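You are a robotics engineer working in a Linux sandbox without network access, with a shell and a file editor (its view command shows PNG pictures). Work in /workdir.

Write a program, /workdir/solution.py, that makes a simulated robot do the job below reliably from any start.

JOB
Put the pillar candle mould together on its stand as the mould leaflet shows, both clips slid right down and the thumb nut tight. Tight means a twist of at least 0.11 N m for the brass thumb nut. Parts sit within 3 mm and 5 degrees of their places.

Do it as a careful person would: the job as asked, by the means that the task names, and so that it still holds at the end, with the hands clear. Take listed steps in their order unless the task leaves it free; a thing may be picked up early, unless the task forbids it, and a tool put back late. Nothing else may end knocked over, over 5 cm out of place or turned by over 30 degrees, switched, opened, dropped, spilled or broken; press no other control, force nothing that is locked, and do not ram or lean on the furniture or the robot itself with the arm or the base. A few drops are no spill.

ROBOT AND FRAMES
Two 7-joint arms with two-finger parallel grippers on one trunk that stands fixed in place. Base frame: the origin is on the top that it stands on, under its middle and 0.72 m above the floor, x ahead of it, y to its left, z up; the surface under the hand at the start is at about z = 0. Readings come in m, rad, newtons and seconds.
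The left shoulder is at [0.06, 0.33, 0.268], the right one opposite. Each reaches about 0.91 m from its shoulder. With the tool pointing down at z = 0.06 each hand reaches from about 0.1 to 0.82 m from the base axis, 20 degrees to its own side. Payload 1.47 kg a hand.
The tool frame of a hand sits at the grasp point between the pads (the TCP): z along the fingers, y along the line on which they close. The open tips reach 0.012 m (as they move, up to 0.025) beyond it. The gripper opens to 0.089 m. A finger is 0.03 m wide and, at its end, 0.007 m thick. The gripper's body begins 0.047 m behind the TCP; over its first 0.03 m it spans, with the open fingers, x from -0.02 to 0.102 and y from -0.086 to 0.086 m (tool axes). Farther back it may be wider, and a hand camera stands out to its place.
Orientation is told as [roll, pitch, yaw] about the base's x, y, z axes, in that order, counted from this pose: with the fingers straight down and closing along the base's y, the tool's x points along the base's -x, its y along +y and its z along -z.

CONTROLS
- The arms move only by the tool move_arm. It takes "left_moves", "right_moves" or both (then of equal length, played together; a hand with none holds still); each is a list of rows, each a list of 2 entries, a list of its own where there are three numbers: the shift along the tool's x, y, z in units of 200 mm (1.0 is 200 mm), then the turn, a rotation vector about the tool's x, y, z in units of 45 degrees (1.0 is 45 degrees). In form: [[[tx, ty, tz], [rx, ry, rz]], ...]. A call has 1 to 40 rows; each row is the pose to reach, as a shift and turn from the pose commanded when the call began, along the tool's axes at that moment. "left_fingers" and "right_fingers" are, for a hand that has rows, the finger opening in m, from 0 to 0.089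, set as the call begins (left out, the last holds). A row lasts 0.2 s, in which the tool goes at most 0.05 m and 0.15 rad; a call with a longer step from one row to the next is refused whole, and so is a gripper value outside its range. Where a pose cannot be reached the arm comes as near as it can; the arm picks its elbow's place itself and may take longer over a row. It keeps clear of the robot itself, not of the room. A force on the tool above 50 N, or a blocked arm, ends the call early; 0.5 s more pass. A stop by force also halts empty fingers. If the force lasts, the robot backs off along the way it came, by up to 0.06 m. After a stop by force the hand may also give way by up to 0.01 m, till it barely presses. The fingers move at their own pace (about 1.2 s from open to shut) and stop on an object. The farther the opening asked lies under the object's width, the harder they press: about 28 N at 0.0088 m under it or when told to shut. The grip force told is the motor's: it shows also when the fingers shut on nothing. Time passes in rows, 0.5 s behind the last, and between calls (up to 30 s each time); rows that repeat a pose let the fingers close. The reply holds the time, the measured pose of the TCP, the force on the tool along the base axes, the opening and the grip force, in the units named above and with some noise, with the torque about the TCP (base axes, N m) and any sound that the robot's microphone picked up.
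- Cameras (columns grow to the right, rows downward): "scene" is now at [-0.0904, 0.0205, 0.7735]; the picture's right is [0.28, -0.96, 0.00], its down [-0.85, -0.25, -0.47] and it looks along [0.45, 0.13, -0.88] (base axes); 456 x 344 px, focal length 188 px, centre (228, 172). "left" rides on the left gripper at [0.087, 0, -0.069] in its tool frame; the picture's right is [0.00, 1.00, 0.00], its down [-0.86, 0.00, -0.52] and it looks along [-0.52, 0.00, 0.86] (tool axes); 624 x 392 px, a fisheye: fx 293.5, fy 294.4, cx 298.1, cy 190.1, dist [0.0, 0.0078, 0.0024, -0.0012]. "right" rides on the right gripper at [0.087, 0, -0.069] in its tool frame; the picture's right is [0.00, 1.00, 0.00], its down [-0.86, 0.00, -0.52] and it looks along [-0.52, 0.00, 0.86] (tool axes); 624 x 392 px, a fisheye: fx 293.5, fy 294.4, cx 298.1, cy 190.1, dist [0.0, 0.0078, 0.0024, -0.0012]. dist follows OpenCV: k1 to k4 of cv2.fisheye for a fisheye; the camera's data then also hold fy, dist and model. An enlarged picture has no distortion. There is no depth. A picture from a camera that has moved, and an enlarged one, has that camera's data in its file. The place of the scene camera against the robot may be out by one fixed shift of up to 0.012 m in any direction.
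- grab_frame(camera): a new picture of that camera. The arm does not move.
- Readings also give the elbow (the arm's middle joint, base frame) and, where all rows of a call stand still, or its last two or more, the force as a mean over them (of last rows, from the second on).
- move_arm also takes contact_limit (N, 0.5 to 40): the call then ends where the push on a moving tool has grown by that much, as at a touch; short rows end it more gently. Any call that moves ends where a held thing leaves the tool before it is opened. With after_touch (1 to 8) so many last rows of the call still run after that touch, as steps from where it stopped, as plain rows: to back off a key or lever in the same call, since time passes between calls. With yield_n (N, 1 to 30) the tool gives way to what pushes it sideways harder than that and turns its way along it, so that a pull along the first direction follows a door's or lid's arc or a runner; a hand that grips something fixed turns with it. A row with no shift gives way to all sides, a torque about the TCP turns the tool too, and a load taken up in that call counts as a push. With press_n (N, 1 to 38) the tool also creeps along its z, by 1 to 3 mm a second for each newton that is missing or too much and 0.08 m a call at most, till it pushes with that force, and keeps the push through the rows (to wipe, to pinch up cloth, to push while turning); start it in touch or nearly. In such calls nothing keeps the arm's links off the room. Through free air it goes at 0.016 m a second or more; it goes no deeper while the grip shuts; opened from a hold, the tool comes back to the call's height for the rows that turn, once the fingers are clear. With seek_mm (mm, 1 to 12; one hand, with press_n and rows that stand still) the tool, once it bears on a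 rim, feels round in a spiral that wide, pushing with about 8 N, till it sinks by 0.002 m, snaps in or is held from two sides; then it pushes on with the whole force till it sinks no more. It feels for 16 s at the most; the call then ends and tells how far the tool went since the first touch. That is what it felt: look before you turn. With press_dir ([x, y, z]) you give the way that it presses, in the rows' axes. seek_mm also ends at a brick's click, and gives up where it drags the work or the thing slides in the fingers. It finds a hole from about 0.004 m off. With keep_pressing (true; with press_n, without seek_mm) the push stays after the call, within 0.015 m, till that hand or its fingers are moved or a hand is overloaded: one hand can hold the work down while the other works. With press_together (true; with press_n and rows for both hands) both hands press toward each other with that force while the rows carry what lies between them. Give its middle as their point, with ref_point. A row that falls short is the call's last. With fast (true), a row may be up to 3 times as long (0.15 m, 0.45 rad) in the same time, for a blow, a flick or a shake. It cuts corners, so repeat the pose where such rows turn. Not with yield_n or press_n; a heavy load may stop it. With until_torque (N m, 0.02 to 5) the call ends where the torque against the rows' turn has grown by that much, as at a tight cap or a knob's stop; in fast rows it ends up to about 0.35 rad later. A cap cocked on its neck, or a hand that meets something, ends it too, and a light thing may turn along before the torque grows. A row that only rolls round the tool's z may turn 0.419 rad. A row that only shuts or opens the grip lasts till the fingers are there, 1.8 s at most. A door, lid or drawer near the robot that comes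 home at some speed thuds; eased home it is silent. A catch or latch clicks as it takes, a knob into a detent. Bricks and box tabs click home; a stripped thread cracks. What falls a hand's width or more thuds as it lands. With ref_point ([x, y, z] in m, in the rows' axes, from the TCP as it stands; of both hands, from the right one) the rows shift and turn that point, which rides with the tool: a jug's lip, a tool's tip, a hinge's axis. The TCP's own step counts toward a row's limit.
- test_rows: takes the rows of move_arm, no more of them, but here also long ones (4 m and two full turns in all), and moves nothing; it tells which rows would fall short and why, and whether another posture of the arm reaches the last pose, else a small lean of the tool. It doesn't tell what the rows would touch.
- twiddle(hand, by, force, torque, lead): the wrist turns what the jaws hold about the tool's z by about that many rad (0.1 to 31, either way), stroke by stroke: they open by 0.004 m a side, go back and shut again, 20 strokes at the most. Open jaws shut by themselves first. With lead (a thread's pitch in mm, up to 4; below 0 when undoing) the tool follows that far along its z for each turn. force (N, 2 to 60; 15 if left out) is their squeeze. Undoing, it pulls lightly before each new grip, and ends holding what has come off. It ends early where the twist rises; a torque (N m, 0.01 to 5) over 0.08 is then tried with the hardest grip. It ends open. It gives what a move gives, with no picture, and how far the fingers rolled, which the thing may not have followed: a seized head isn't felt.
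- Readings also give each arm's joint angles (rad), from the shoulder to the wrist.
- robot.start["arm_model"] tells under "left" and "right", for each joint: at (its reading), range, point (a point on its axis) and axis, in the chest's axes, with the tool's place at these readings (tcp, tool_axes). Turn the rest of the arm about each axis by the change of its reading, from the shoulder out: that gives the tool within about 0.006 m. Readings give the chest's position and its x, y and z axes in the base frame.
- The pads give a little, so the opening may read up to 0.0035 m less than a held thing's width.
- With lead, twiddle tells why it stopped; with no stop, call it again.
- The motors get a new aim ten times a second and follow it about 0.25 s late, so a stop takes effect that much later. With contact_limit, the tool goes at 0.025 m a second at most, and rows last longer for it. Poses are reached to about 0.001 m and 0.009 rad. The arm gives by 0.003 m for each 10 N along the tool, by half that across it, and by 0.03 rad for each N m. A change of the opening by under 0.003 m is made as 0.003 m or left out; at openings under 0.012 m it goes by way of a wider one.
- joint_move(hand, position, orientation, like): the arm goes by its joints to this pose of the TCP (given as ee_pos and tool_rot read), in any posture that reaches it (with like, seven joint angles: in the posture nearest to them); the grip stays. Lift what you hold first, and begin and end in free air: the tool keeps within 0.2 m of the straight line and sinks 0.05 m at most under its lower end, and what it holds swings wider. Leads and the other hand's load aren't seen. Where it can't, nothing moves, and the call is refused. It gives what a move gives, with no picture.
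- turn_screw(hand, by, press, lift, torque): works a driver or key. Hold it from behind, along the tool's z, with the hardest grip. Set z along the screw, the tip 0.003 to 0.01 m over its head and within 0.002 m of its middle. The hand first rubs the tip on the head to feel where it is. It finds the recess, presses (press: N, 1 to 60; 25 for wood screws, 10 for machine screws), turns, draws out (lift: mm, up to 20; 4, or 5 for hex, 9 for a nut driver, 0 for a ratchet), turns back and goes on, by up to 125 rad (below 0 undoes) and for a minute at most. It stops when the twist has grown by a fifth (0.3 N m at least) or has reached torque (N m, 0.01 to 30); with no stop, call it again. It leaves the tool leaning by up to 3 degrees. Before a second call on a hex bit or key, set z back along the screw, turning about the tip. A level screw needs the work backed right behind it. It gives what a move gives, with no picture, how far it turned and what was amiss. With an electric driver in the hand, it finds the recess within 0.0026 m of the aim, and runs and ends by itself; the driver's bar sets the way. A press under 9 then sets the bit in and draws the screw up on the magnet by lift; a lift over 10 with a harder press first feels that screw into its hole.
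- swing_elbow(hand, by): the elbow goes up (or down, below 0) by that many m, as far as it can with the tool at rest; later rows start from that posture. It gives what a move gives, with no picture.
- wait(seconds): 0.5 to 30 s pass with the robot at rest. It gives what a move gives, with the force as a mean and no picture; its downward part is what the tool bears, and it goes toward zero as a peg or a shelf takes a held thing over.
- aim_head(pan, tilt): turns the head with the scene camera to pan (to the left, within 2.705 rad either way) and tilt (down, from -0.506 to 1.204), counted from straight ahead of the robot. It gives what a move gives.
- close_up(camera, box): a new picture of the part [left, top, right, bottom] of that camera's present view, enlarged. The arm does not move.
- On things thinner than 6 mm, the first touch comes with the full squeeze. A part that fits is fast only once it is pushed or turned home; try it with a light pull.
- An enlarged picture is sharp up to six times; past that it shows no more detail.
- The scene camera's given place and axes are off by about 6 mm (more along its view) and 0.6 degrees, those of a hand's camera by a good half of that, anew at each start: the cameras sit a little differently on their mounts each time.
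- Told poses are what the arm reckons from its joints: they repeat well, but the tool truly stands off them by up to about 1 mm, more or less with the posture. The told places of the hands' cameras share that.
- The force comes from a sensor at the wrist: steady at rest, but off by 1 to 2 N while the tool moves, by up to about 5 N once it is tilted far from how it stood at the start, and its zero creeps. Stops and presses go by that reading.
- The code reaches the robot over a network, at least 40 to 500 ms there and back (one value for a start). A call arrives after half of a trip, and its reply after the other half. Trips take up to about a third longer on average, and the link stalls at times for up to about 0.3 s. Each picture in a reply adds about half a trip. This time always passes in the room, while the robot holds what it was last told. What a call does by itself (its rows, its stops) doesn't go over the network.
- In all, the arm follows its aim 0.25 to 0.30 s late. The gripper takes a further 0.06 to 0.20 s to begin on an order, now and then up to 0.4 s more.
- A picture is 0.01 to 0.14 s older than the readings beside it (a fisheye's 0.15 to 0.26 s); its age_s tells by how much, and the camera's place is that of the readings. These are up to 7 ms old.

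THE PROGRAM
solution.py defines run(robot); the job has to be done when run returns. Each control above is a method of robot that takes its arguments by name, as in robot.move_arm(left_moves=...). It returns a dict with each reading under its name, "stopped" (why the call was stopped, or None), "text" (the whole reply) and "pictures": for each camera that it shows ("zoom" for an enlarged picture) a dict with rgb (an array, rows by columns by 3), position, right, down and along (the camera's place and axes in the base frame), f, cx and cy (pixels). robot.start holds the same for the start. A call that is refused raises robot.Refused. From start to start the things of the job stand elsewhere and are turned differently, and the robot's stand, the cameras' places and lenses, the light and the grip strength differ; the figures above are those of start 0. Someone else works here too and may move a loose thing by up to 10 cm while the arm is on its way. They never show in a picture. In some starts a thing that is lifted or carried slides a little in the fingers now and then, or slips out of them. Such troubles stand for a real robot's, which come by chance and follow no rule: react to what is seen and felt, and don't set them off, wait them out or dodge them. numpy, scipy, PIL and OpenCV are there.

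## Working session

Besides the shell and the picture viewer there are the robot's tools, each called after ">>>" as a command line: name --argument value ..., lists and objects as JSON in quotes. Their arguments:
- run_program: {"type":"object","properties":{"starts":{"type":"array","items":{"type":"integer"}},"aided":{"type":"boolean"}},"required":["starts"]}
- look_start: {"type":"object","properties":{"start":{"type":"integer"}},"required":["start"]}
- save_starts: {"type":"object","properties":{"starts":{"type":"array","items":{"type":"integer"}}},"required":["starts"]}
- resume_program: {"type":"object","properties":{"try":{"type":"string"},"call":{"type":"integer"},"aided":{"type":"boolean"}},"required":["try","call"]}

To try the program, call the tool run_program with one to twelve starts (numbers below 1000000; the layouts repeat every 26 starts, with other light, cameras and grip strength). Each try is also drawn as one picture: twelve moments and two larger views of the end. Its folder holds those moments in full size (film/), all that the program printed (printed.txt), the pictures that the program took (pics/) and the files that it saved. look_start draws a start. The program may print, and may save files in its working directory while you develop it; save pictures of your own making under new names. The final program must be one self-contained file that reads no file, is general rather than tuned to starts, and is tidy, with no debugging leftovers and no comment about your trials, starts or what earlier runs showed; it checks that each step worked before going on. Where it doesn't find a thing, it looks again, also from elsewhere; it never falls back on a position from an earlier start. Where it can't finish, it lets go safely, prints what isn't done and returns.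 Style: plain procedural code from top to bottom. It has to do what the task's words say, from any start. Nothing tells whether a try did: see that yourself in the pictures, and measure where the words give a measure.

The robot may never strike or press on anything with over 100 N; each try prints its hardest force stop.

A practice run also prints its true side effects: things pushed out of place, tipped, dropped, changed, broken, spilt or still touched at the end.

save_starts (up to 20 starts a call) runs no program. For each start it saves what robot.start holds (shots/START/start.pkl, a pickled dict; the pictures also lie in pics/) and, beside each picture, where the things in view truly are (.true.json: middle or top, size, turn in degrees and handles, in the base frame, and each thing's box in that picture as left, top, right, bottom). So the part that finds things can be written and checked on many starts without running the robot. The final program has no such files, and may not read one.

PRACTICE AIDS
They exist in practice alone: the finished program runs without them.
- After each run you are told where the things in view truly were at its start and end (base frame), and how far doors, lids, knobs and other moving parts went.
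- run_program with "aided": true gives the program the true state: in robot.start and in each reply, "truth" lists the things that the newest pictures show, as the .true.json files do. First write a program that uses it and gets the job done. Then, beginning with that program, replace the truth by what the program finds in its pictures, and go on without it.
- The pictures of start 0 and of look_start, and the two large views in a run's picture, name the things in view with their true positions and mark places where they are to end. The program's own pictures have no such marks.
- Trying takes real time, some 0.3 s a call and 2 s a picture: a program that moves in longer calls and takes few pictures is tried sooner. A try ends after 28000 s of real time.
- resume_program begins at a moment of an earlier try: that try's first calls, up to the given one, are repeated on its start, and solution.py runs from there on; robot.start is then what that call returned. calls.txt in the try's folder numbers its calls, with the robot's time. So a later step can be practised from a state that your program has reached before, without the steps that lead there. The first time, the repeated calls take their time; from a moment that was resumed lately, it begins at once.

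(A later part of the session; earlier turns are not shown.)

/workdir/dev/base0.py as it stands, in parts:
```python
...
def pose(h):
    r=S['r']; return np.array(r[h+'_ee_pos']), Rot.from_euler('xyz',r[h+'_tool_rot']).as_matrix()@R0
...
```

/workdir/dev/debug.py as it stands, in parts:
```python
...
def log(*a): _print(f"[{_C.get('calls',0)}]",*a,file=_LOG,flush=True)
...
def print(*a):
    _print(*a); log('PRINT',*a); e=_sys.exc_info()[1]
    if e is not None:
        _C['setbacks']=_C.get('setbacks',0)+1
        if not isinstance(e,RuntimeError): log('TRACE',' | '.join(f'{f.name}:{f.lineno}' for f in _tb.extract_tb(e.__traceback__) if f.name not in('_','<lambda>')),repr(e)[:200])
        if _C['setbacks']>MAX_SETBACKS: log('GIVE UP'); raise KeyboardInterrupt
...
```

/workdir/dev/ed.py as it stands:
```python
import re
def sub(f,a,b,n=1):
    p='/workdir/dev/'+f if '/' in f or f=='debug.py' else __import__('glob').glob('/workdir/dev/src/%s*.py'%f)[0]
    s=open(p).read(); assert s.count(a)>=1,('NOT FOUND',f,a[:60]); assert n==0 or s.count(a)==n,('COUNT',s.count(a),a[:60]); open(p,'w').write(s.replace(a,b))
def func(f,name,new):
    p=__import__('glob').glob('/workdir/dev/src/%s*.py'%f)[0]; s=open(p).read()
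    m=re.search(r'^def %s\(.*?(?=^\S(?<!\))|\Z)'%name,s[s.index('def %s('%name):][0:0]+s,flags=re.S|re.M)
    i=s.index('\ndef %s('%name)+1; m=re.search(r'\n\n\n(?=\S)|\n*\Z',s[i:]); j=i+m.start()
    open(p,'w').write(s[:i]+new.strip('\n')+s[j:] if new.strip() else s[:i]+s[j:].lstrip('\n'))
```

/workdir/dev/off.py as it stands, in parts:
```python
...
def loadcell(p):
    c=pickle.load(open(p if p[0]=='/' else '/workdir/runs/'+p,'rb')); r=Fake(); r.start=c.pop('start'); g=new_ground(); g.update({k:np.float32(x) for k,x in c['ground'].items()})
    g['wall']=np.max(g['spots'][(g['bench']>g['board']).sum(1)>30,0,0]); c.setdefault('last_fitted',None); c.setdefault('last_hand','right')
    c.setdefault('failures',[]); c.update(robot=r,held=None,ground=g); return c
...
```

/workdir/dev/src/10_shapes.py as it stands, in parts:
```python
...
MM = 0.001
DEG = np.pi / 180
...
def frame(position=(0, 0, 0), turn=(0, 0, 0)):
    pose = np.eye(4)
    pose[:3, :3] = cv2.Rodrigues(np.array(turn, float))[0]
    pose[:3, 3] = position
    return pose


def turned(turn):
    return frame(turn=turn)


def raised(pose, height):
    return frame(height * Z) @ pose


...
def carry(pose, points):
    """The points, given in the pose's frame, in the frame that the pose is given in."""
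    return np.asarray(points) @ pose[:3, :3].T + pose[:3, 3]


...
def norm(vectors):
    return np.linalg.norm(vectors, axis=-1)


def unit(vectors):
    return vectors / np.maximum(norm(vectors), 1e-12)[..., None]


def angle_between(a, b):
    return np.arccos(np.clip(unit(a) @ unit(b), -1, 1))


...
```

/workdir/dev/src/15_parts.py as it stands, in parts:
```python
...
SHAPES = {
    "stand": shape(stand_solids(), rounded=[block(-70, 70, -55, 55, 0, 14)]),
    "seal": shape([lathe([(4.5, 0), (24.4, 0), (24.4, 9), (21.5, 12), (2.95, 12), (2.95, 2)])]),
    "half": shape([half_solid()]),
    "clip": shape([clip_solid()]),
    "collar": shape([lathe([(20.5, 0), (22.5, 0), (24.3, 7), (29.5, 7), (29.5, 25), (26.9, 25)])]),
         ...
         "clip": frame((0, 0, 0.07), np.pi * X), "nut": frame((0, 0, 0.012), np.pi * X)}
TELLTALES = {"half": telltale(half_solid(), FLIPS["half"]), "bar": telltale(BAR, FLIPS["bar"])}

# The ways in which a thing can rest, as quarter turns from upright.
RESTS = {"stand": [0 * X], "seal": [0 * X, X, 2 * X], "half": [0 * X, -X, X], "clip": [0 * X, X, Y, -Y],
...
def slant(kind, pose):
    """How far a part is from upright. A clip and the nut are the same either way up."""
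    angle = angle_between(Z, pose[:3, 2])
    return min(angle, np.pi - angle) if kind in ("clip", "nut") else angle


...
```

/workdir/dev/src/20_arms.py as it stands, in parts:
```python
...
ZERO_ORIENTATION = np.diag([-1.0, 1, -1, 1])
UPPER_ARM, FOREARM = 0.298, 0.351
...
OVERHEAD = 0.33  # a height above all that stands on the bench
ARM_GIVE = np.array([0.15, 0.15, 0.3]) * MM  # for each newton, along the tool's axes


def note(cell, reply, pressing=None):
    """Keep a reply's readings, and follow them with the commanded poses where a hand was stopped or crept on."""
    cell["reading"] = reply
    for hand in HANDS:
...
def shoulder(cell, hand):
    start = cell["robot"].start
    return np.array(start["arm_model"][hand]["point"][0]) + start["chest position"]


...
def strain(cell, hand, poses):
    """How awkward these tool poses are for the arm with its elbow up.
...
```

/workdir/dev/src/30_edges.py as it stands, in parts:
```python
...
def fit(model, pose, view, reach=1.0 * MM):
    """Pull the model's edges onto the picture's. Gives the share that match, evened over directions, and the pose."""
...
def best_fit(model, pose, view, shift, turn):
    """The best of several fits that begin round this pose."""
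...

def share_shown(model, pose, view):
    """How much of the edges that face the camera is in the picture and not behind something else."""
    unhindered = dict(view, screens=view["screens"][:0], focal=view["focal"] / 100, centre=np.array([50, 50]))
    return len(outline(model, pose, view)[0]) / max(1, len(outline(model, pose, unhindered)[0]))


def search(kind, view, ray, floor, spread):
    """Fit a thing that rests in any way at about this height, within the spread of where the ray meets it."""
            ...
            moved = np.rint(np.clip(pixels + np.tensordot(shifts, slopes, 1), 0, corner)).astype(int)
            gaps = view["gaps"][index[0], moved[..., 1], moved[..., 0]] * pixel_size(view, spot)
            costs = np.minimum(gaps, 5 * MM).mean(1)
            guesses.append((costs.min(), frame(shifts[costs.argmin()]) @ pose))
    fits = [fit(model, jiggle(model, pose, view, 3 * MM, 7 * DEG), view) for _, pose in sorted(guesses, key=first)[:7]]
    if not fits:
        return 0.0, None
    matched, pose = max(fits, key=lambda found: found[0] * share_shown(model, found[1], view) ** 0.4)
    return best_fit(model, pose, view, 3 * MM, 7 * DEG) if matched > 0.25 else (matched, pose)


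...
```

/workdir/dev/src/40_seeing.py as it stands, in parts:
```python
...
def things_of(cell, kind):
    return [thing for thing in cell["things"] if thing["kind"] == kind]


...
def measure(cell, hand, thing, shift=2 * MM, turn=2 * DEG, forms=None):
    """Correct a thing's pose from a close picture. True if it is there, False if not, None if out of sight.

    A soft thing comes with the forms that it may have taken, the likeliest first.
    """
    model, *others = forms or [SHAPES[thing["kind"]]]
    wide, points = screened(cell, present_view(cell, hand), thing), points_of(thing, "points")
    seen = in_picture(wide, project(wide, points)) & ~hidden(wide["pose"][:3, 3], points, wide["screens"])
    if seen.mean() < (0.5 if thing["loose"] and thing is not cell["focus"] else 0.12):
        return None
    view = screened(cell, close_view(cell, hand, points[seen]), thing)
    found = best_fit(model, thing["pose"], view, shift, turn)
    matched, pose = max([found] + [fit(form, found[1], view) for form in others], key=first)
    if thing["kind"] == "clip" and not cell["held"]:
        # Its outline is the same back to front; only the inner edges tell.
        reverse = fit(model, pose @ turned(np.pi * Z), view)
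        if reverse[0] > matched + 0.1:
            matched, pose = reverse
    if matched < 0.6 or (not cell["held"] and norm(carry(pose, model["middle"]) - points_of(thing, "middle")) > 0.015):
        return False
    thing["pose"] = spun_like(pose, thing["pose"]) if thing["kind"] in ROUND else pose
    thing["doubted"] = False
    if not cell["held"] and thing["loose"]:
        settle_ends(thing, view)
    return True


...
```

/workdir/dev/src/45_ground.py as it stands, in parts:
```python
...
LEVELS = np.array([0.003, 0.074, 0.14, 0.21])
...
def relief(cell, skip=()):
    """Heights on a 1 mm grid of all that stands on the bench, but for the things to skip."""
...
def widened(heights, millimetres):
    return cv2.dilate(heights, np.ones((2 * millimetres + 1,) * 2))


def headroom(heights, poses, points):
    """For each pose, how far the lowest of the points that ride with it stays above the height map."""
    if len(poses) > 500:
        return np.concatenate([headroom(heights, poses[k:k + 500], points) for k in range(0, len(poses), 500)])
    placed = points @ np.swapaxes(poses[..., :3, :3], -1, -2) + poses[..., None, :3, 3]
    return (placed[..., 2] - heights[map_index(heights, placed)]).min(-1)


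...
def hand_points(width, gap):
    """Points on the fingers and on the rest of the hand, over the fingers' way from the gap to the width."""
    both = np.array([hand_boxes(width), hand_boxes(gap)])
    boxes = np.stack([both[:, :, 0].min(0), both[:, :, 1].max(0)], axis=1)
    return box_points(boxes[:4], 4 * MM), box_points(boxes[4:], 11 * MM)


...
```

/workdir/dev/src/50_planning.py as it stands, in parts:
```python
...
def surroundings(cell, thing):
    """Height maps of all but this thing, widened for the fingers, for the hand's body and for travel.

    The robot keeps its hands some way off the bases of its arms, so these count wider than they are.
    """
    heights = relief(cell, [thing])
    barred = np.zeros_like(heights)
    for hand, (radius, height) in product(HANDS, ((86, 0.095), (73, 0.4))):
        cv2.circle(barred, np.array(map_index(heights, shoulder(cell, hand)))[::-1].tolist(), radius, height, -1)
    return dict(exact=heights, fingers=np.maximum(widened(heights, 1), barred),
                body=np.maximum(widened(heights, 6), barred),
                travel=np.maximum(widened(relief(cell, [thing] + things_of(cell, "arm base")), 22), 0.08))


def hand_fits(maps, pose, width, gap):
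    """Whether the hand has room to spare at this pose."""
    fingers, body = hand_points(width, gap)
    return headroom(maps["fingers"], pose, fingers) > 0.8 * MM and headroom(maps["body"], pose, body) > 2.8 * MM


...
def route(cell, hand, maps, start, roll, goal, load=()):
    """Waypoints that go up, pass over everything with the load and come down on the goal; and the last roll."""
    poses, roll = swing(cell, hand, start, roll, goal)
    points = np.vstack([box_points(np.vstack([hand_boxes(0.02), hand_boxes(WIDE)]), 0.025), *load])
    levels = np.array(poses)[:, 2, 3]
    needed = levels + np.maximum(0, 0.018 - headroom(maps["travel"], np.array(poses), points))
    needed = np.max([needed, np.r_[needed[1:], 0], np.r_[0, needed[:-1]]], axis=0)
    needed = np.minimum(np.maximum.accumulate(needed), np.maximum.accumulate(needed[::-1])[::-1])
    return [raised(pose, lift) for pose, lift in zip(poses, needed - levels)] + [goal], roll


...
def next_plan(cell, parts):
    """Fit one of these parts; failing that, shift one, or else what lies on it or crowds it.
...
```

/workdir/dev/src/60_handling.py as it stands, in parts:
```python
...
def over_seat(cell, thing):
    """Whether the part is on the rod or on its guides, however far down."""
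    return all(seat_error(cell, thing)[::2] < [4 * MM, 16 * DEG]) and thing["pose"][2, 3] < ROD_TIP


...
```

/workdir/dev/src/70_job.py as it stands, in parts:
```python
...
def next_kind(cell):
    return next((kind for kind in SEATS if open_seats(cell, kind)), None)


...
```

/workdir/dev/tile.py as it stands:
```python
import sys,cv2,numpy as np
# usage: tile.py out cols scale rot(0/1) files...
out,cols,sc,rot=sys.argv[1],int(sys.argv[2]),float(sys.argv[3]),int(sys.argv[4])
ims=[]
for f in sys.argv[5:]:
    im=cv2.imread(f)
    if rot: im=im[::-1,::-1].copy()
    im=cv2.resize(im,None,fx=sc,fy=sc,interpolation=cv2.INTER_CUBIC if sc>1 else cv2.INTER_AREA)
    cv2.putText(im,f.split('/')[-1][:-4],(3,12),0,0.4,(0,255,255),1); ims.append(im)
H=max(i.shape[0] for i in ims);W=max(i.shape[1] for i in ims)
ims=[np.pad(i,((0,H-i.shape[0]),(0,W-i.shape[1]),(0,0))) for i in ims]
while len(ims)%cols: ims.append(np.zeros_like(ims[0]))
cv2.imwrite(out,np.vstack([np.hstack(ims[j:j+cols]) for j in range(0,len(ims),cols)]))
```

```bash
cd /workdir && cat > /tmp/t3.py <<'E'
exec(open('/workdir/dev/off.py').read())
np.set_printoptions(precision=3)
c=loadcell('034_start111/cell51.pkl')
A=c['robot'].start['arm_model']['right']; print({k:np.array(v) for k,v in A.items() if k in('range','at')})
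def fk(q):
    P=np.array(A['point'])+c['robot'].start['chest position']; W=np.array(A['axis']); T=np.eye(4); out=[]; ax=[]
    for p,w,a,b in zip(P,W,A['at'],q):
        out.append(carry(T,p)); ax.append(T[:3,:3]@w); T=T@frame(p,w*(b-a))@frame(-p)
    return np.array(out),np.array(ax),carry(T,np.array(A['tcp'])+c['robot'].start['chest position'])
P,W,t=fk([0.888,-1.386,-2.129,3.079,-1.487,0.698,-0.649]); print(np.c_[P,W]); print(t)
tip=np.array([0.185,-0.39,0.132]); d=tip-P[4]; print('tip from wrist',d,norm(d),'along j5,j6',d@W[4],d@W[5],d@np.cross(W[4],W[5]))
def wristof(pose,hand='right'):
    along = pose[:3, 2]
    wrist = flange = pose[:3, 3] - 0.247 * along - shoulder(c, hand)
    for _ in range(4):
        span = norm(wrist)
        dip = np.arccos(np.clip((FOREARM ** 2 + span ** 2 - UPPER_ARM ** 2) / (2 * FOREARM * span), -0.1, 1))
        dip = np.minimum(dip - np.arcsin(wrist[..., 2] / span), 80 * DEG)[..., None]
        forearm = unit(wrist * [1, 1, 0]) * np.cos(dip) - Z * np.sin(dip)
        outward = forearm - (forearm * along).sum(-1, keepdims=True) * along
        wrist = flange - 0.076 * unit(outward)
        print('  ',wrist+shoulder(c,hand),'span',norm(wrist),'dip',dip/DEG,'flange',flange+shoulder(c,hand))
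p=frame([0.2781,-0.1903,0.0505],Rotation.from_euler('xyz',[-0.257,0.801,-2.122]).as_rotvec())@ZERO_ORIENTATION
wristof(p); print(strain(c,'right',p),strain(c,'right',raised(p,0.08)),strain(c,'right',raised(p,0.13)))
E
python3 /tmp/t3.py; sed -n 90,108p runs/034_start59/log.txt | cut -c1-260; sed -n 31,42p runs/034_start111/log.txt | cut -c1-200
```

```text
{'at': array([-1.561, -0.259,  0.01 ,  2.166,  0.003,  1.236,  1.589]), 'range': array([[-3.054,  3.054],
       [-2.025,  2.059],
       [-3.054,  3.054],
       [-0.052,  3.159],
       [-3.054,  3.054],
       [-1.658,  3.107],
       [-3.054,  3.054]])}
[[ 0.06  -0.33   0.268  0.     0.     1.   ]
 [ 0.06  -0.33   0.268 -0.776  0.631  0.   ]
 [-0.122 -0.553  0.322 -0.62  -0.763  0.184]
 [-0.09  -0.585  0.294  0.509 -0.214  0.834]
 [ 0.177 -0.389  0.181  0.657  0.723 -0.216]
 [ 0.177 -0.389  0.181 -0.512  0.637  0.576]
 [ 0.256 -0.299  0.151  0.147  0.726 -0.672]]
[ 0.278 -0.19   0.051]
tip from wrist [ 0.008 -0.001 -0.049] 0.049732104764931194 along j5,j6 0.014753789594833986 -0.03287349707658728 -0.03427649440775896
   [ 0.224 -0.317  0.269] span 0.1640257289546306 dip [73.452] flange [ 0.242 -0.369  0.217]
   [ 0.197 -0.323  0.257] span 0.13731261630411964 dip [57.47] flange [ 0.242 -0.369  0.217]
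   [ 0.202 -0.321  0.26 ] span 0.14267429197743578 dip [61.115] flange [ 0.242 -0.369  0.217]
   [ 0.2   -0.322  0.259] span 0.14094550990792565 dip [59.994] flange [ 0.242 -0.369  0.217]
2.2798010578870866 2.0560091360522037 1.6034220176467158
[150]     m039 half held 0.80 d=3.4mm 1.1deg [183.7, -390.6, 141.4] [-1.7, -0.2, 89.9] sure 56 
[151]     sight [-0.2, -0.2, -0.0]
[151]   lower_into
[157]       move right [182.9, -389.6, 100.2] err [0.8, -0.2, -0.0] F [0.5, 0.9, 4.5] open 0.0805 {'press_n': 6.0} elbow 0.48
[161]     m040 half  0.84 d=0.1mm 0.6deg [184.6, -389.8, 14.1] [0.2, 0.0, 90.7] sure 75 
[162] ADVANCE half t=283.3 real=492
[162] ADVANCE half t=283.3 real=492
[162] fitting_plan half [257.5, -82.1, 3.6] [90.0, 6.1, 2.0] 0.0s NONE
[163] shifting_plan half [257.5, -82.1, 3.6] [90.0, 6.1, 2.0] 0.7s right w 80 grip [-0.0, 24.5, 46.5] [-180.0, 30.0, 90.0] goal [367.3, -281.5, 0.0] [0.0, 0.0, -60.0] tilts [60, 30]
[163]   pick_up
[164]     unseen collar
[165]     m041 half  0.71 d=1.2mm 1.9deg [257.1, -81.5, 4.5] [90.3, 8.0, 2.1] sure 51 
[167]       move right [261.8, -127.1, 53.4] err [-0.4, 0.8, 24.2] F [0.1, 0.2, 0.3] open 0.0888 {'contact_limit': 6} elbow 0.40 the right forearm leant on something, up to 71 N hardest press of base, trunk or arm so far: 69 N
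[167] PRINT Setback: the fingers did not get down to the half.
[167]   recover
[168]       move right [261.0, -127.3, 179.7] err [-0.8, -0.2, -0.3] F [0.1, 0.7, 0.2] open 0.0888 {} elbow 0.39 the right forearm leant on something, up to 11 N hardest press of base, trunk or arm so far: 69 N
[169]       move right [313.6, -421.5, 330.1] err [-0.1, 0.7, 0.1] F [0.1, 0.2, -0.1] open 0.0888 {} elbow 0.47 hardest press of base, trunk or arm so far: 69 N stops so far: 1
[169] ADVANCE half t=302.6 real=511
[169]   look_from right (-55, 0.27)
[53] shifting_plan seal [275.7, -183.3, 14.8] [176.1, 13.6, -21.3] 7.9s right w 49 grip [0.0, 7.1, -21.7] [0.0, 50.0, -90.0] goal [431.7, -294.3, 24.4] [90.0, 0.0, -45.0] tilts [48, 40]
[53]   pick_up
[55]     m014 half  0.91 d=0.8mm 0.2deg [262.2, -62.1, 6.5] [0.3, 0.0, 0.4] sure 24 
[56]     m015 collar  0.99 d=0.4mm 0.1deg [139.9, -93.2, 5.9] [0.1, -0.0, -7.1]  
[57]     m016 seal  0.80 d=0.6mm 2.8deg [275.4, -183.3, 14.2] [177.0, 10.9, -21.1]  
[58]       move right [277.2, -190.6, 135.4] err [0.0, -0.3, 0.3] F [-1.0, 2.9, 0.3] open 0.0587 {} elbow 0.27
[59]       move right [278.0, -190.3, 50.5] err [0.8, 0.0, 14.6] F [-1.3, 2.9, -0.2] open 0.0587 {'contact_limit': 6} elbow 0.29 the right forearm leant on something, up to 50 N hardest press of base,
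[59] PRINT Setback: the fingers did not get down to the seal.
[59]   recover
[60]       move right [277.0, -189.9, 179.8] err [-1.1, 1.1, -0.2] F [-0.9, 2.6, -0.1] open 0.0587 {} elbow 0.23 the right forearm leant on something, up to 4 N hardest press of base, trunk or arm so 
[61]       move right [311.4, -419.8, 331.2] err [-2.3, 2.5, 1.2] F [0.4, 0.5, -0.4] open 0.0587 {} elbow 0.43 hardest press of base, trunk or arm so far: 50 N stops so far: 1
[63]       move right [313.7, -422.0, 330.8] err [-0.0, 0.3, 0.8] F [0.6, 0.1, -0.6] open 0.0587 {} elbow 0.48 hardest press of base, trunk or arm so far: 50 N stops so far: 1
```

```bash
cd /workdir && grep -h -o "elbow [0-9.-]*" runs/02[5-9]*/log.txt runs/03*/log.txt | sort | uniq -c | head -24 | tr '\n' ';'; echo; grep -E "elbow 0\.([012][0-9]|3[0-3])" runs/02[5-9]*/log.txt runs/03*/log.txt | cut -c1-150 | awk -F: '{c[$1]++; if(c[$1]<=2) print}' | head -30; python3 dev/tile.py /tmp/a.png 1 1 0 runs/034_start111/relief.png runs/034_start93/relief.png
```

```text
      2 elbow 0.23;      1 elbow 0.27;      1 elbow 0.28;      3 elbow 0.29;      2 elbow 0.30;      3 elbow 0.31;      4 elbow 0.32;      2 elbow 0.33;      5 elbow 0.34;     35 elbow 0.35;     22 elbow 0.36;      6 elbow 0.37;      8 elbow 0.38;     12 elbow 0.39;     20 elbow 0.40;     31 elbow 0.41;     10 elbow 0.42;     12 elbow 0.43;      5 elbow 0.44;     20 elbow 0.45;    142 elbow 0.46;    313 elbow 0.47;    365 elbow 0.48;     51 elbow 0.49;
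runs/025_start2/log.txt:[156]       move left [192.3, 445.7, 24.0] err [-0.4, 0.1, 4.3] F [-3.8, 0.0, 14.7] open 0.0728 {} elbow 0.29
runs/025_start2/log.txt:[157]       move left [192.0, 444.6, 23.9] err [-0.7, -1.0, -0.0] F [0.3, -0.2, -0.5] open 0.0672 {'contact_limit': 4} elbow 0
runs/033_start59/log.txt:[101]       move right [183.7, -388.6, 203.8] err [-0.7, 1.2, -2.2] F [0.1, 0.0, 0.1] open 0.0157 {} elbow 0.33
runs/034_start111/log.txt:[58]       move right [277.2, -190.6, 135.4] err [0.0, -0.3, 0.3] F [-1.0, 2.9, 0.3] open 0.0587 {} elbow 0.27
runs/034_start111/log.txt:[59]       move right [278.0, -190.3, 50.5] err [0.8, 0.0, 14.6] F [-1.3, 2.9, -0.2] open 0.0587 {'contact_limit': 6} elbow 
runs/034_start59/log.txt:[209]       move right [452.0, -209.2, 24.1] err [1.2, 0.9, 0.9] F [0.4, 0.7, 0.1] open 0.0888 {'contact_limit': 6} elbow 0.3
runs/034_start59/log.txt:[211]       move right [452.1, -209.2, 19.3] err [0.1, 0.0, 4.2] F [0.4, 0.6, 0.4] open 0.0888 {'contact_limit': 3} elbow 0.3
```

View /tmp/a.png

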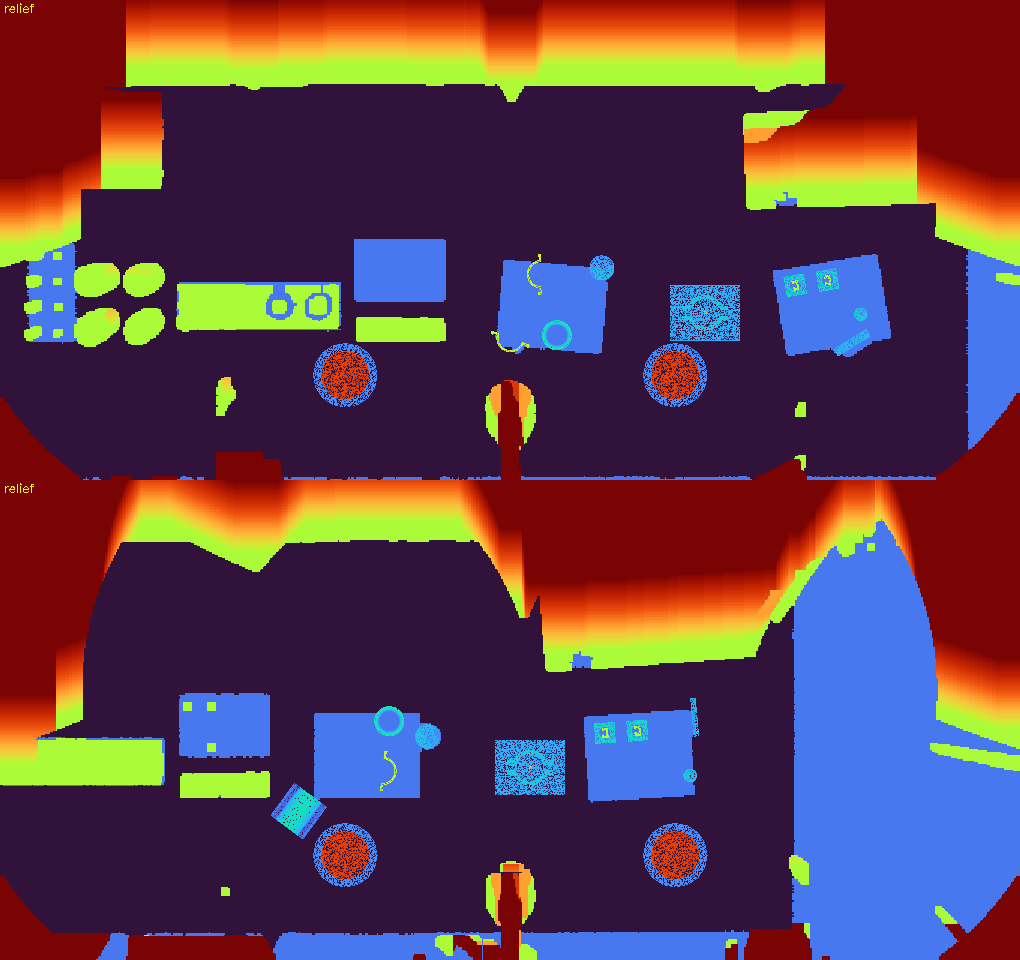

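```bash
cd /workdir && cp -r dev/src /workdir/dev/src_before036 && cat > /tmp/e1.py <<'E'
import sys; sys.path.insert(0,'/workdir/dev')
from ed import *
sub('20','''ARM_GIVE = np.array([0.15, 0.15, 0.3]) * MM  # for each newton, along the tool's axes
''','''ARM_GIVE = np.array([0.15, 0.15, 0.3]) * MM  # for each newton, along the tool's axes

# The wrist and the forearm's end stand out behind the hand, to whichever side the arm chooses. In the tool frame:
WRIST_SWEEP = np.array([(radius * np.cos(angle), radius * np.sin(angle), z) for angle in np.arange(0, 360, 12) * DEG
                        for radius, z in ((0.07, -0.205), (0.1, -0.205), (0.125, -0.212), (0.145, -0.24))])
''')
sub('50','''    """Height maps of all but this thing, widened for the fingers, for the hand's body and for travel.
''','''    """Height maps of all but this thing, widened for the fingers, for the hand's body, for the wrist and for travel.
''')
sub('50','''    return dict(exact=heights, fingers=np.maximum(widened(heights, 1), barred),
                body=np.maximum(widened(heights, 6), barred),
                travel=np.maximum(widened(relief(cell, [thing] + things_of(cell, "arm base")), 22), 0.08))
''','''    rough = widened(relief(cell, [thing] + things_of(cell, "arm base")), 22)
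    return dict(exact=heights, fingers=np.maximum(widened(heights, 1), barred),
                body=np.maximum(widened(heights, 6), barred), wrist=np.minimum(rough, LEVELS[2]),
                travel=np.maximum(rough, 0.08))
''')
sub('50','''    """Whether the hand has room to spare at this pose."""
    fingers, body = hand_points(width, gap)
    return headroom(maps["fingers"], pose, fingers) > 0.8 * MM and headroom(maps["body"], pose, body) > 2.8 * MM
''','''    """Whether the hand and the wrist have room to spare at this pose."""
    fingers, body = hand_points(width, gap)
    return (headroom(maps["wrist"], pose, WRIST_SWEEP) > 0 and headroom(maps["fingers"], pose, fingers) > 0.8 * MM
            and headroom(maps["body"], pose, body) > 2.8 * MM)
''')
sub('50','''    needed = levels + np.maximum(0, 0.018 - headroom(maps["travel"], np.array(poses), points))
''','''    room = np.minimum(headroom(maps["travel"], np.array(poses), points),
                      headroom(maps["wrist"], np.array(poses), WRIST_SWEEP))
    needed = levels + np.maximum(0, 0.018 - room)
''')
sub('15','''TELLTALES = {"half"''','''TELLTALES = {"half"''')
sub('15','''# The ways in which a thing can rest''','''# The half turns that leave a part's outline much the same, though not its inner edges.
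REVERSALS = {"seal": frame((0, 0, 0.009), np.pi * X), "clip": turned(np.pi * Z),
             "collar": frame((0, 0, 0.032), np.pi * X)}

# The ways in which a thing can rest''')
sub('30','''def share_shown(''','''def right_way_round(kind, matched, pose, view):
    """This fit, or that of the part reversed if it is clearly better. An upright part is the likelier one."""
    if kind in REVERSALS:
        reverse_matched, reverse = fit(SHAPES[kind], pose @ REVERSALS[kind], view)
        if reverse_matched + 0.035 * reverse[2, 2] > matched + 0.035 * pose[2, 2] + 0.08:
            return reverse_matched, reverse
    return matched, pose


def share_shown(''')
sub('30','''    return best_fit(model, pose, view, 3 * MM, 7 * DEG) if matched > 0.25 else (matched, pose)
''','''    if matched < 0.25:
        return matched, pose
    return right_way_round(kind, *best_fit(model, pose, view, 3 * MM, 7 * DEG), view)
''')
sub('40','''    if thing["kind"] == "clip" and not cell["held"]:
        # Its outline is the same back to front; only the inner edges tell.
        reverse = fit(model, pose @ turned(np.pi * Z), view)
        if reverse[0] > matched + 0.1:
            matched, pose = reverse
''','''    if thing["loose"] and not cell["held"]:
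        matched, pose = right_way_round(thing["kind"], matched, pose, view)
''')
E
python3 /tmp/e1.py; grep -n "def spun_like" -A5 dev/src/10_shapes.py
cat > dev/t_wrist.py <<'E'
exec(open('/workdir/dev/off.py').read())
import re,sys
W=WRIST_SWEEP.copy()
todo=[]
for lg in sorted(glob.glob('/workdir/runs/0[23][0-9]_start*/log.txt')):
    run=lg.split('/')[-2]
    if int(run[:3])<25: continue
    last=None
    for l in open(lg):
        g=re.match(r'\[(\d+)\] ADVANCE (\w+)',l)
        if g: last=g[1]
        g=re.search(r'_plan .* tilts \[(\d+), (\d+)\]',l)
        if g and max(int(g[1]),int(g[2]))>=25 and (run,last) not in todo: todo.append((run,last))
print(len(todo))
for run,n in todo[int(sys.argv[1])::2]:
    c=loadcell(f'{run}/cell{n}.pkl'); k=next_kind(c); parts=[t for t in things_of(c,k) if t['loose']]
    if not parts or any(over_seat(c,p) for p in parts): continue
    out=[]
    for w in (W*0+[0,0,-3],W):
        WRIST_SWEEP=w
        p=next_plan(c,parts)
        out.append('NONE' if not p else f"{'fit' if 'seat' in p else 'shift'} {p['thing']['kind']} {p['hand'][0]} {slant(p['thing']['kind'],p['thing']['pose'])/DEG:.0f}>{slant(p['thing']['kind'],p['goal'])/DEG:.0f} {[round(angle_between(-Z,(e@p['grip'])[:3,2])/DEG) for e in (p['thing']['pose'],p['goal'])]}")
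        if p and min(headroom(p['maps']['wrist'],e@p['grip'],W) for e in (p['thing']['pose'],p['goal']))>0: break
    print(run,n,' || '.join(out),flush=True)
E
(OMP_NUM_THREADS=1 python3 dev/t_wrist.py 0 > /tmp/w0.out 2>&1 & OMP_NUM_THREADS=1 python3 dev/t_wrist.py 1 > /tmp/w1.out 2>&1; wait); cat /tmp/w?.out | wc -l; grep -h -E '\|\||NONE|Error' /tmp/w?.out | sort
```

```text
89:def spun_like(pose, other):
90-    """The pose, turned about its own z to lie nearest to the other one."""
91-    step = inverse(pose) @ other
92-    return pose @ turned(np.arctan2(step[1, 0] - step[0, 1], step[0, 0] + step[1, 1]) * Z)
93-
94-
77
025_start15 239 shift half l 90>0 [30, 60] || shift half l 90>0 [35, 55]
025_start15 261 shift half l 90>0 [30, 60] || shift half l 90>0 [30, 60]
025_start2 112 shift half l 95>0 [35, 60] || shift half l 95>90 [15, 15]
025_start2 243 shift half l 90>0 [40, 50] || shift half l 90>0 [40, 50]
025_start2 389 shift half l 90>0 [45, 45] || shift half l 90>0 [30, 60]
025_start21 168 shift half l 91>0 [36, 55] || shift half l 91>0 [36, 55]
025_start22 129 shift half l 90>0 [30, 60] || shift half l 90>0 [30, 60]
026_start15 415 shift bar r 90>35 [5, 50] || shift bar r 90>35 [40, 15]
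026_start20 137 shift half r 89>0 [34, 55] || shift half r 89>0 [34, 55]
026_start9 223 shift half l 97>0 [37, 60] || shift half l 97>0 [37, 60]
027_start10 249 shift half r 90>0 [35, 55] || shift half r 90>0 [30, 60]
027_start12 326 shift half l 90>0 [35, 55] || shift half l 90>0 [35, 55]
027_start16 196 shift half l 90>0 [45, 45] || shift half l 90>0 [45, 45]
027_start16 287 shift half r 89>0 [39, 50] || shift half r 89>0 [39, 50]
028_start29 284 shift half l 90>0 [30, 60] || shift half l 90>0 [35, 55]
028_start29 405 shift clip r 83>0 [33, 50] || shift clip r 83>0 [33, 50]
028_start29 411 shift clip r 81>0 [37, 45] || shift clip r 81>0 [37, 45]
028_start29 451 shift clip r 81>0 [36, 45] || shift clip r 81>0 [36, 45]
FileNotFoundError: [Errno 2] No such file or directory: '/workdir/runs/028_start29/cell427.pkl'
FileNotFoundError: [Errno 2] No such file or directory: '/workdir/runs/028_start29/cell708.pkl'
```

```bash
cd /workdir && sed -i 's/if int(run\[:3\])<25: continue/if run<"028_start3": continue/; s/^    c=loadcell(f/    if not glob.glob(f"\/workdir\/runs\/{run}\/cell{n}.pkl"): continue\n    c=loadcell(f/' dev/t_wrist.py && (OMP_NUM_THREADS=1 python3 dev/t_wrist.py 0 > /tmp/w0.out 2>&1 & OMP_NUM_THREADS=1 python3 dev/t_wrist.py 1 > /tmp/w1.out 2>&1; wait); cat /tmp/w?.out | wc -l; grep -h -E '\|\||NONE|Error' /tmp/w?.out | sort
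```

```text
67
028_start33 151 shift half r 89>0 [29, 60] || shift half r 89>0 [29, 60]
028_start33 215 shift half r 90>0 [45, 45] || shift half r 90>0 [40, 50]
028_start38 346 shift half l 90>0 [35, 55] || shift half l 90>0 [35, 55]
028_start43 246 shift half r 90>0 [45, 45] || shift half r 90>0 [45, 45]
029_start29 129 shift seal l 90>20 [30, 40] || shift seal l 90>20 [30, 40]
029_start30 278 shift clip r 90>0 [31, 60] || shift clip r 90>0 [31, 60]
029_start30 286 shift clip r 90>0 [35, 55] || shift clip r 90>0 [35, 55]
029_start38 264 shift clip r 88>0 [49, 45] || shift clip r 88>0 [35, 60]
029_start38 271 shift clip r 80>0 [51, 30] || shift clip r 80>0 [31, 50]
029_start38 282 shift clip r 87>0 [48, 45] || shift clip r 87>0 [38, 55]
029_start38 289 shift clip r 79>0 [50, 30] || shift clip r 79>0 [30, 50]
029_start38 299 shift clip r 87>0 [49, 45] || shift clip r 87>0 [38, 50]
029_start38 306 shift clip r 81>0 [46, 35] || shift clip r 81>0 [36, 45]
029_start38 317 shift clip r 83>0 [44, 40] || shift clip r 83>0 [34, 50]
029_start38 326 shift clip r 88>0 [47, 45] || shift clip r 88>0 [38, 55]
033_start54 110 shift half l 95>0 [35, 60] || shift half l 95>90 [16, 15]
033_start54 224 shift half l 91>0 [31, 60] || shift half l 91>0 [31, 60]
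033_start57 135 shift half l 91>0 [36, 55] || shift half l 91>0 [31, 60]
033_start74 136 shift half l 89>0 [29, 60] || shift half l 89>0 [34, 55]
034_start111 300 shift half r 90>0 [35, 55] || shift half r 90>0 [40, 50]
034_start111 51 shift seal r 166>90 [48, 40] || shift seal r 166>90 [38, 50]
034_start111 64 shift seal r 169>90 [48, 40] || shift seal r 169>90 [34, 55]
034_start59 162 shift half r 90>0 [60, 30] || shift half r 90>90 [6, 0]
034_start59 204 shift half r 90>0 [65, 25] || shift half r 90>90 [1, 0]
034_start96 69 shift half l 89>0 [44, 45] || shift half l 89>0 [44, 45]
```

```bash
cd /workdir && grep -n -i -E "clip|push_down" runs/034_start111/log.txt | sed -n '/ADVANCE clip/,$p' | cut -c1-200 | head -50; grep -n "ADVANCE clip" runs/034_start111/log.txt
```

```text
352:[343] ADVANCE clip t=722.9 real=996
354:[345] fitting_plan clip [240.2, -570.5, 9.6] [-0.2, -0.1, -80.4] 7.7s right w 19 grip [15.4, 0.0, 57.8] [180.0, 15.0, 0.0] goal [185.0, -427.6, 22.1] [0.0, 0.0, -89.9] tilts [15, 15]
357:[347]     m096 clip  0.84 d=0.5mm 0.4deg [250.0, -634.5, 5.8] [-0.1, -0.2, -80.1]  
360:[349]     m098 clip  0.93 d=4.4mm 1.3deg [238.8, -569.0, 5.8] [0.0, 1.1, -80.3]  
363:[352]     m099 clip  0.91 d=0.2mm 0.2deg [238.8, -568.8, 5.8] [-0.0, 1.3, -80.3]  
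366:[355]     m100 clip held 0.87 d=1.5mm 0.8deg [238.9, -570.5, 35.9] [0.6, 1.1, -80.8]  
369:[357]     m101 clip held 0.88 d=0.3mm 0.4deg [183.6, -427.6, 105.8] [-0.0, 0.2, -89.4]  
380:[367]     m102 clip  0.89 d=1.4mm 1.2deg [183.7, -426.3, 21.0] [-0.0, -0.6, -89.5]  
383:[369] ADVANCE clip t=779.5 real=1075
384:[369] ADVANCE clip t=779.5 real=1075
386:[371] fitting_plan clip [250.0, -634.5, 5.8] [-0.1, -0.2, -80.1] 4.0s right w 12 grip [0.0, -6.7, 85.0] [180.0, 15.0, -90.0] goal [184.9, -352.0, 39.1] [0.0, 0.0, 90.1] tilts [15, 15]
391:[374]     m104 clip  0.94 d=3.6mm 0.8deg [247.2, -635.2, 8.0] [-0.8, 0.1, -80.2]  
394:[377]     m105 clip  0.95 d=1.0mm 0.3deg [247.4, -635.2, 7.0] [-0.5, 0.1, -80.2]  
397:[380]     m106 clip held 0.88 d=0.5mm 0.2deg [247.6, -634.6, 36.7] [-0.4, -0.0, -80.1]  
401:[383]     m107 clip held 0.93 d=0.8mm 0.5deg [184.5, -351.5, 105.9] [0.1, 0.2, 90.6]  
414:[394] ADVANCE clip t=837.5 real=1167
415:[394]   push_down
422:[402]     m108 clip  0.83 d=2.7mm 2.5deg [187.4, -351.8, 23.1] [-0.6, -0.1, 87.6]  
352:[343] ADVANCE clip t=722.9 real=996
383:[369] ADVANCE clip t=779.5 real=1075
384:[369] ADVANCE clip t=779.5 real=1075
414:[394] ADVANCE clip t=837.5 real=1167
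```

```bash
cd /workdir && sed -n 369,382p runs/034_start111/log.txt | cut -c1-190;  sed -n 401,428p runs/034_start111/log.txt | cut -c1-190; grep -n "half  " runs/034_start111/log.txt | tail -3 | cut -c1-150; for r in 034_start59 034_start85 025_start7 027_start33 028_start33; do echo $r; grep -A9 "push_down" runs/$r/log.txt | grep -B8 " clip " | cut -c1-170; done
```

```text
[357]     m101 clip held 0.88 d=0.3mm 0.4deg [183.6, -427.6, 105.8] [-0.0, 0.2, -89.4]  
[358]     sight [-0.2, 0.3, 0.2]
[358]   lower_into
[359]       move right [184.8, -442.3, 162.6] err [-0.1, 0.2, -0.3] F [0.1, 0.9, -0.5] open 0.0187 {} elbow 0.49 hardest press of base, trunk or arm so far: 50 N stops so far: 2
[360]       move right [184.5, -442.1, 153.2] err [-0.4, 0.4, -1.0] F [-0.1, 1.0, -0.6] open 0.0187 {'contact_limit': 6} elbow 0.49 hardest press of base, trunk or arm so far: 50 N stops so 
[361]       move right [184.5, -440.3, 140.4] err [-0.6, 0.9, -0.8] F [-0.1, 1.1, -0.2] open 0.0187 {'contact_limit': 12} elbow 0.49 hardest press of base, trunk or arm so far: 50 N stops so
[362]       move right [184.6, -441.2, 78.9] err [-0.5, -0.0, -0.3] F [-0.2, 1.1, 1.0] open 0.0187 {'contact_limit': 25} elbow 0.52 hardest press of base, trunk or arm so far: 50 N stops so 
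[363]       move right [185.0, -442.3, 78.9] err [-0.1, -1.1, -0.3] F [-1.9, 4.4, 14.1] open 0.0187 {'press_n': 15.0} elbow 0.52 hardest press of base, trunk or arm so far: 50 N stops so far
[364]       move right [184.1, -441.5, 78.7] err [-0.9, 0.8, -0.2] F [1.2, 0.8, 2.1] open 0.0187 {} elbow 0.52 hardest press of base, trunk or arm so far: 50 N stops so far: 2
[365]       move right [183.8, -441.1, 77.2] err [-1.2, 1.2, -1.7] F [0.2, 1.0, -0.5] open 0.0293 {} elbow 0.52 hardest press of base, trunk or arm so far: 50 N stops so far: 2
[366]       move right [183.8, -440.6, 137.1] err [0.0, 0.5, -0.1] F [-0.2, 0.8, -0.4] open 0.0293 {} elbow 0.49 hardest press of base, trunk or arm so far: 50 N stops so far: 2
[367]     m102 clip  0.89 d=1.4mm 1.2deg [183.7, -426.3, 21.0] [-0.0, -0.6, -89.5]  
[368]       move right [314.0, -422.0, 330.5] err [0.3, 0.3, 0.5] F [0.9, 0.6, -0.5] open 0.0297 {} elbow 0.48 hardest press of base, trunk or arm so far: 50 N stops so far: 2
[369]       move right [314.0, -422.0, 330.3] err [0.3, 0.3, 0.3] F [0.8, 0.6, -0.6] open 0.0889 {} elbow 0.48 hardest press of base, trunk or arm so far: 50 N stops so far: 2
[383]     m107 clip held 0.93 d=0.8mm 0.5deg [184.5, -351.5, 105.9] [0.1, 0.2, 90.6]  
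[384]     sight [-0.0, 0.1, -0.3]
[384]   lower_into
[385]       move right [192.3, -350.6, 192.6] err [0.5, 0.3, 0.3] F [0.3, -0.3, -0.8] open 0.0121 {} elbow 0.46 hardest press of base, trunk or arm so far: 50 N stops so far: 2
[386]       move right [192.0, -350.8, 183.6] err [0.2, 0.1, 0.3] F [0.4, 0.2, -0.7] open 0.0121 {'contact_limit': 6} elbow 0.46 hardest press of base, trunk or arm so far: 50 N stops so far
[387]       move right [191.9, -352.9, 170.0] err [0.2, -0.5, -0.3] F [0.7, 0.3, -0.9] open 0.0121 {'contact_limit': 12} elbow 0.46 hardest press of base, trunk or arm so far: 50 N stops so 
[388]       move right [192.4, -352.5, 125.1] err [0.7, -0.1, -0.2] F [0.9, 0.3, -1.0] open 0.0121 {'contact_limit': 25} elbow 0.47 hardest press of base, trunk or arm so far: 50 N stops so 
[389]       move right [194.7, -351.5, 117.7] err [3.0, 0.9, -7.6] F [0.8, 3.9, 12.9] open 0.0121 {'press_n': 15.0} elbow 0.47 hardest press of base, trunk or arm so far: 50 N stops so far: 
[390]       move right [194.2, -351.5, 117.8] err [-0.5, 0.0, 0.1] F [0.6, 3.1, 6.1] open 0.0121 {} elbow 0.47 hardest press of base, trunk or arm so far: 50 N stops so far: 2
[391]       move right [194.5, -351.1, 118.2] err [-0.2, 0.4, 0.5] F [0.5, 1.9, 0.4] open 0.022 {} elbow 0.47 hardest press of base, trunk or arm so far: 50 N stops so far: 2
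[392]       move right [192.3, -351.5, 175.1] err [-2.4, 0.0, -2.6] F [0.6, -0.1, -1.1] open 0.022 {} elbow 0.46 hardest press of base, trunk or arm so far: 50 N stops so far: 2
[393]       move right [313.5, -423.0, 329.5] err [-0.2, -0.7, -0.5] F [1.2, 0.8, -0.4] open 0.022 {} elbow 0.48 hardest press of base, trunk or arm so far: 50 N stops so far: 2
[394]       move right [313.5, -422.9, 329.3] err [-0.2, -0.6, -0.7] F [1.2, 0.9, -0.4] open 0.0889 {} elbow 0.48 hardest press of base, trunk or arm so far: 50 N stops so far: 2
[394] ADVANCE clip t=837.5 real=1167
[394]   push_down
[395]       move right [313.5, -423.0, 330.1] err [-0.2, -0.7, 0.1] F [1.0, 1.0, -0.6] open 0.0 {} elbow 0.48 hardest press of base, trunk or arm so far: 50 N stops so far: 2
[397]       move right [177.2, -351.9, 180.5] err [-0.5, 0.1, -0.6] F [0.1, -0.3, -0.9] open 0.0 {} elbow 0.53 hardest press of base, trunk or arm so far: 50 N stops so far: 2
[398]       move right [177.9, -352.3, 137.6] err [0.2, -0.3, -0.7] F [-0.4, -0.1, -1.0] open 0.0 {'contact_limit': 6} elbow 0.54 hardest press of base, trunk or arm so far: 50 N stops so fa
[399]       move right [177.9, -352.2, 121.2] err [0.4, -0.4, -0.9] F [0.2, -0.1, -0.8] open 0.0 {'contact_limit': 20} elbow 0.55 hardest press of base, trunk or arm so far: 50 N stops so fa
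[400]       move right [178.8, -352.1, 119.9] err [1.3, -0.3, -2.2] F [-5.6, 0.3, 19.8] open 0.0 {'press_n': 20.0} elbow 0.55 hardest press of base, trunk or arm so far: 50 N stops so far: 2
[401]       move right [176.7, -352.1, 210.0] err [-1.0, -0.1, -1.1] F [-0.2, 0.1, -1.1] open 0.0 {} elbow 0.53 hardest press of base, trunk or arm so far: 50 N stops so far: 2
[402]     m108 clip  0.83 d=2.7mm 2.5deg [187.4, -351.8, 23.1] [-0.6, -0.1, 87.6]  
[403]       move right [312.9, -422.1, 328.6] err [-0.8, 0.2, -1.4] F [0.5, 0.7, -0.9] open 0.0 {} elbow 0.48 hardest press of base, trunk or arm so far: 50 N stops so far: 2
[404]       move right [313.0, -422.0, 328.6] err [-0.7, 0.3, -1.4] F [0.5, 0.7, -0.9] open 0.0889 {} elbow 0.48 hardest press of base, trunk or arm so far: 50 N stops so far: 2
[404] ADVANCE collar t=865.5 real=1205
[405]       move right [313.0, -422.0, 328.6] err [-0.7, 0.3, -1.4] F [0.6, 0.7, -0.8] open 0.0689 {} elbow 0.48 hardest press of base, trunk or arm so far: 50 N stops so far: 2
[406] fitting_plan collar [139.4, -93.1, 5.7] [-0.0, -0.0, -7.1] 4.8s right w 59 grip [2.9, 2.9, 31.5] [180.0, 15.0, 45.0] goal [184.9, -389.8, 87.1] [0.0, 0.0, -44.9] tilts [15, 15]
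[406]   pick_up
328:[323]     m091 half  0.87 d=0.3mm 0.4deg [441.5, -211.2, -0.0] [-0.0, -0.0, -45.1] sure 133 
331:[326]     m092 half  0.87 d=0.3mm 0.0deg [441.5, -211.1, -0.4] [0.0, -0.0, -45.1] sure 188 
349:[342]     m095 half  0.87 d=0.4mm 0.6deg [185.2, -390.1, 14.0] [-0.1, -0.0, -90.5] sure 221 
034_start59
--
[316]   push_down
[317]       move right [313.3, -422.0, 329.8] err [-0.4, 0.2, -0.2] F [0.3, 0.4, 0.0] open 0.0 {} elbow 0.48 hardest press of base, trunk or arm so far: 69 N stops so far
[319]       move right [176.7, -351.5, 180.7] err [-0.7, 0.5, -0.4] F [0.3, 0.5, 0.5] open 0.0 {} elbow 0.53 hardest press of base, trunk or arm so far: 69 N stops so far
[320]       move right [177.3, -352.0, 136.1] err [-0.1, -0.0, -0.1] F [0.5, 0.6, 0.5] open 0.0 {'contact_limit': 6} elbow 0.54 hardest press of base, trunk or arm so far
[321]       move right [177.3, -351.8, 121.7] err [-0.1, 0.2, -0.4] F [0.3, 0.6, 0.4] open 0.0 {'contact_limit': 20} elbow 0.55 hardest press of base, trunk or arm so far
[322]       move right [178.5, -351.7, 120.0] err [1.1, 0.3, -2.1] F [-4.8, -0.9, 21.8] open 0.0 {'press_n': 20.0} elbow 0.55 hardest press of base, trunk or arm so far: 
[323]       move right [176.6, -352.3, 210.0] err [-0.8, -0.3, -1.1] F [0.3, 0.7, 0.6] open 0.0 {} elbow 0.53 hardest press of base, trunk or arm so far: 69 N stops so fa
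[324]     m079 clip  0.87 d=1.4mm 2.2deg [184.8, -350.7, 22.5] [-0.1, -0.0, 87.9]  
034_start85
[101] fitting_plan half [134.1, -1.2, 7.6] [0.3, -0.0, 69.7] 10.3s right w 80 grip [0.0, -1.2, 82.2] [180.0, 20.0, -90.0] goal [184.5, -390.0, 15.4] [-3.0, 0.0, 90.1] til
[101]   pick_up
[103]     m027 collar  0.97 d=1.1mm 0.1deg [140.0, -92.7, 6.3] [0.0, 0.1, 0.8]  
[103]     unseen half
[104]     m028 half  0.80 d=1.6mm 0.2deg [133.9, -0.2, 6.4] [0.4, -0.1, 69.5] sure 20 
--
[199]   push_down
[205]       move right [177.4, -352.1, 88.6] err [-0.1, -0.1, -33.5] F [-6.7, 1.7, 19.5] open 0.0 {'press_n': 20.0} elbow 0.55
[207]     m051 clip  0.85 d=4.8mm 1.5deg [188.5, -352.1, 24.9] [-1.4, -0.2, 89.9]  
[209]   inspect
[210]       refused right 6 right hand would fall short: row 5, 6 (row 5: the arm would meet the robot's body; short by 0.05 m and 0.332 rad; no clear posture reaches the
[213]     m052 clip  0.90 d=6.9mm 1.9deg [183.2, -351.3, 20.5] [0.5, -0.4, 89.8]  
025_start7
[84] fitting_plan half [262.0, -62.7, 6.0] [0.2, 0.1, 0.5] 18.3s right w 80 grip [0.0, -2.1, 81.8] [180.0, 25.0, -90.0] goal [184.7, -389.7, 15.4] [-3.0, 0.0, 90.0] tilts
[84]   pick_up
[86]     m022 collar  0.99 d=1.0mm 0.1deg [140.3, -93.2, 6.2] [-0.0, 0.1, -7.4]  
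[87]     m023 half  0.91 d=2.1mm 0.5deg [133.9, -0.2, 5.8] [0.5, -0.2, 69.1] sure 54 
[88]     m024 half  0.85 d=1.0mm 0.4deg [262.1, -61.8, 5.9] [0.4, 0.0, 0.1] sure 66 
--
[203]   push_down
[209]       move right [179.1, -351.7, 119.9] err [1.0, 0.4, -2.2] F [-4.8, -0.8, 21.5] open 0.0 {'press_n': 20.0} elbow 0.55
[211]     m052 clip  0.91 d=5.2mm 1.7deg [189.3, -351.1, 24.8] [-1.3, -0.0, 91.0]  
[213]   inspect
[214]       refused right 6 right hand would fall short: row 5, 6 (row 5: the arm would meet the robot's body; short by 0.05 m and 0.332 rad; no clear posture reaches the
[217]     m053 clip  0.83 d=6.4mm 1.7deg [184.3, -350.3, 20.9] [0.4, -0.4, 91.1]  
027_start33
028_start33
[85] fitting_plan half [261.6, -62.3, 6.3] [0.2, 0.1, 0.7] 17.6s right w 80 grip [0.0, -2.1, 81.8] [180.0, 25.0, -90.0] goal [184.9, -390.0, 15.4] [-3.0, 0.0, 90.3] tilts
[85]   pick_up
[87]     m023 collar  0.99 d=1.0mm 0.0deg [140.5, -93.9, 5.9] [0.0, -0.0, -7.9]  
[88]     m024 half  0.88 d=1.2mm 0.3deg [134.0, -1.3, 5.8] [0.4, -0.2, 69.5] sure 59 
[89]     m025 half  0.83 d=1.1mm 0.6deg [262.4, -61.6, 6.0] [0.5, -0.2, 0.4] sure 62 
--
[320]   push_down
[326]       move right [178.3, -352.2, 120.0] err [0.3, 0.3, -2.1] F [-4.3, 0.0, 18.7] open 0.0 {'press_n': 20.0} elbow 0.55
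[328]     m091 clip  0.86 d=1.7mm 0.8deg [186.0, -351.0, 22.6] [-0.2, -0.1, 89.5]  
```

```bash
cd /workdir && python3 dev/tile.py /tmp/a.png 2 0.9 0 runs/034_start111/m102.jpg runs/034_start111/m108.jpg
```

```text
(no output)
```

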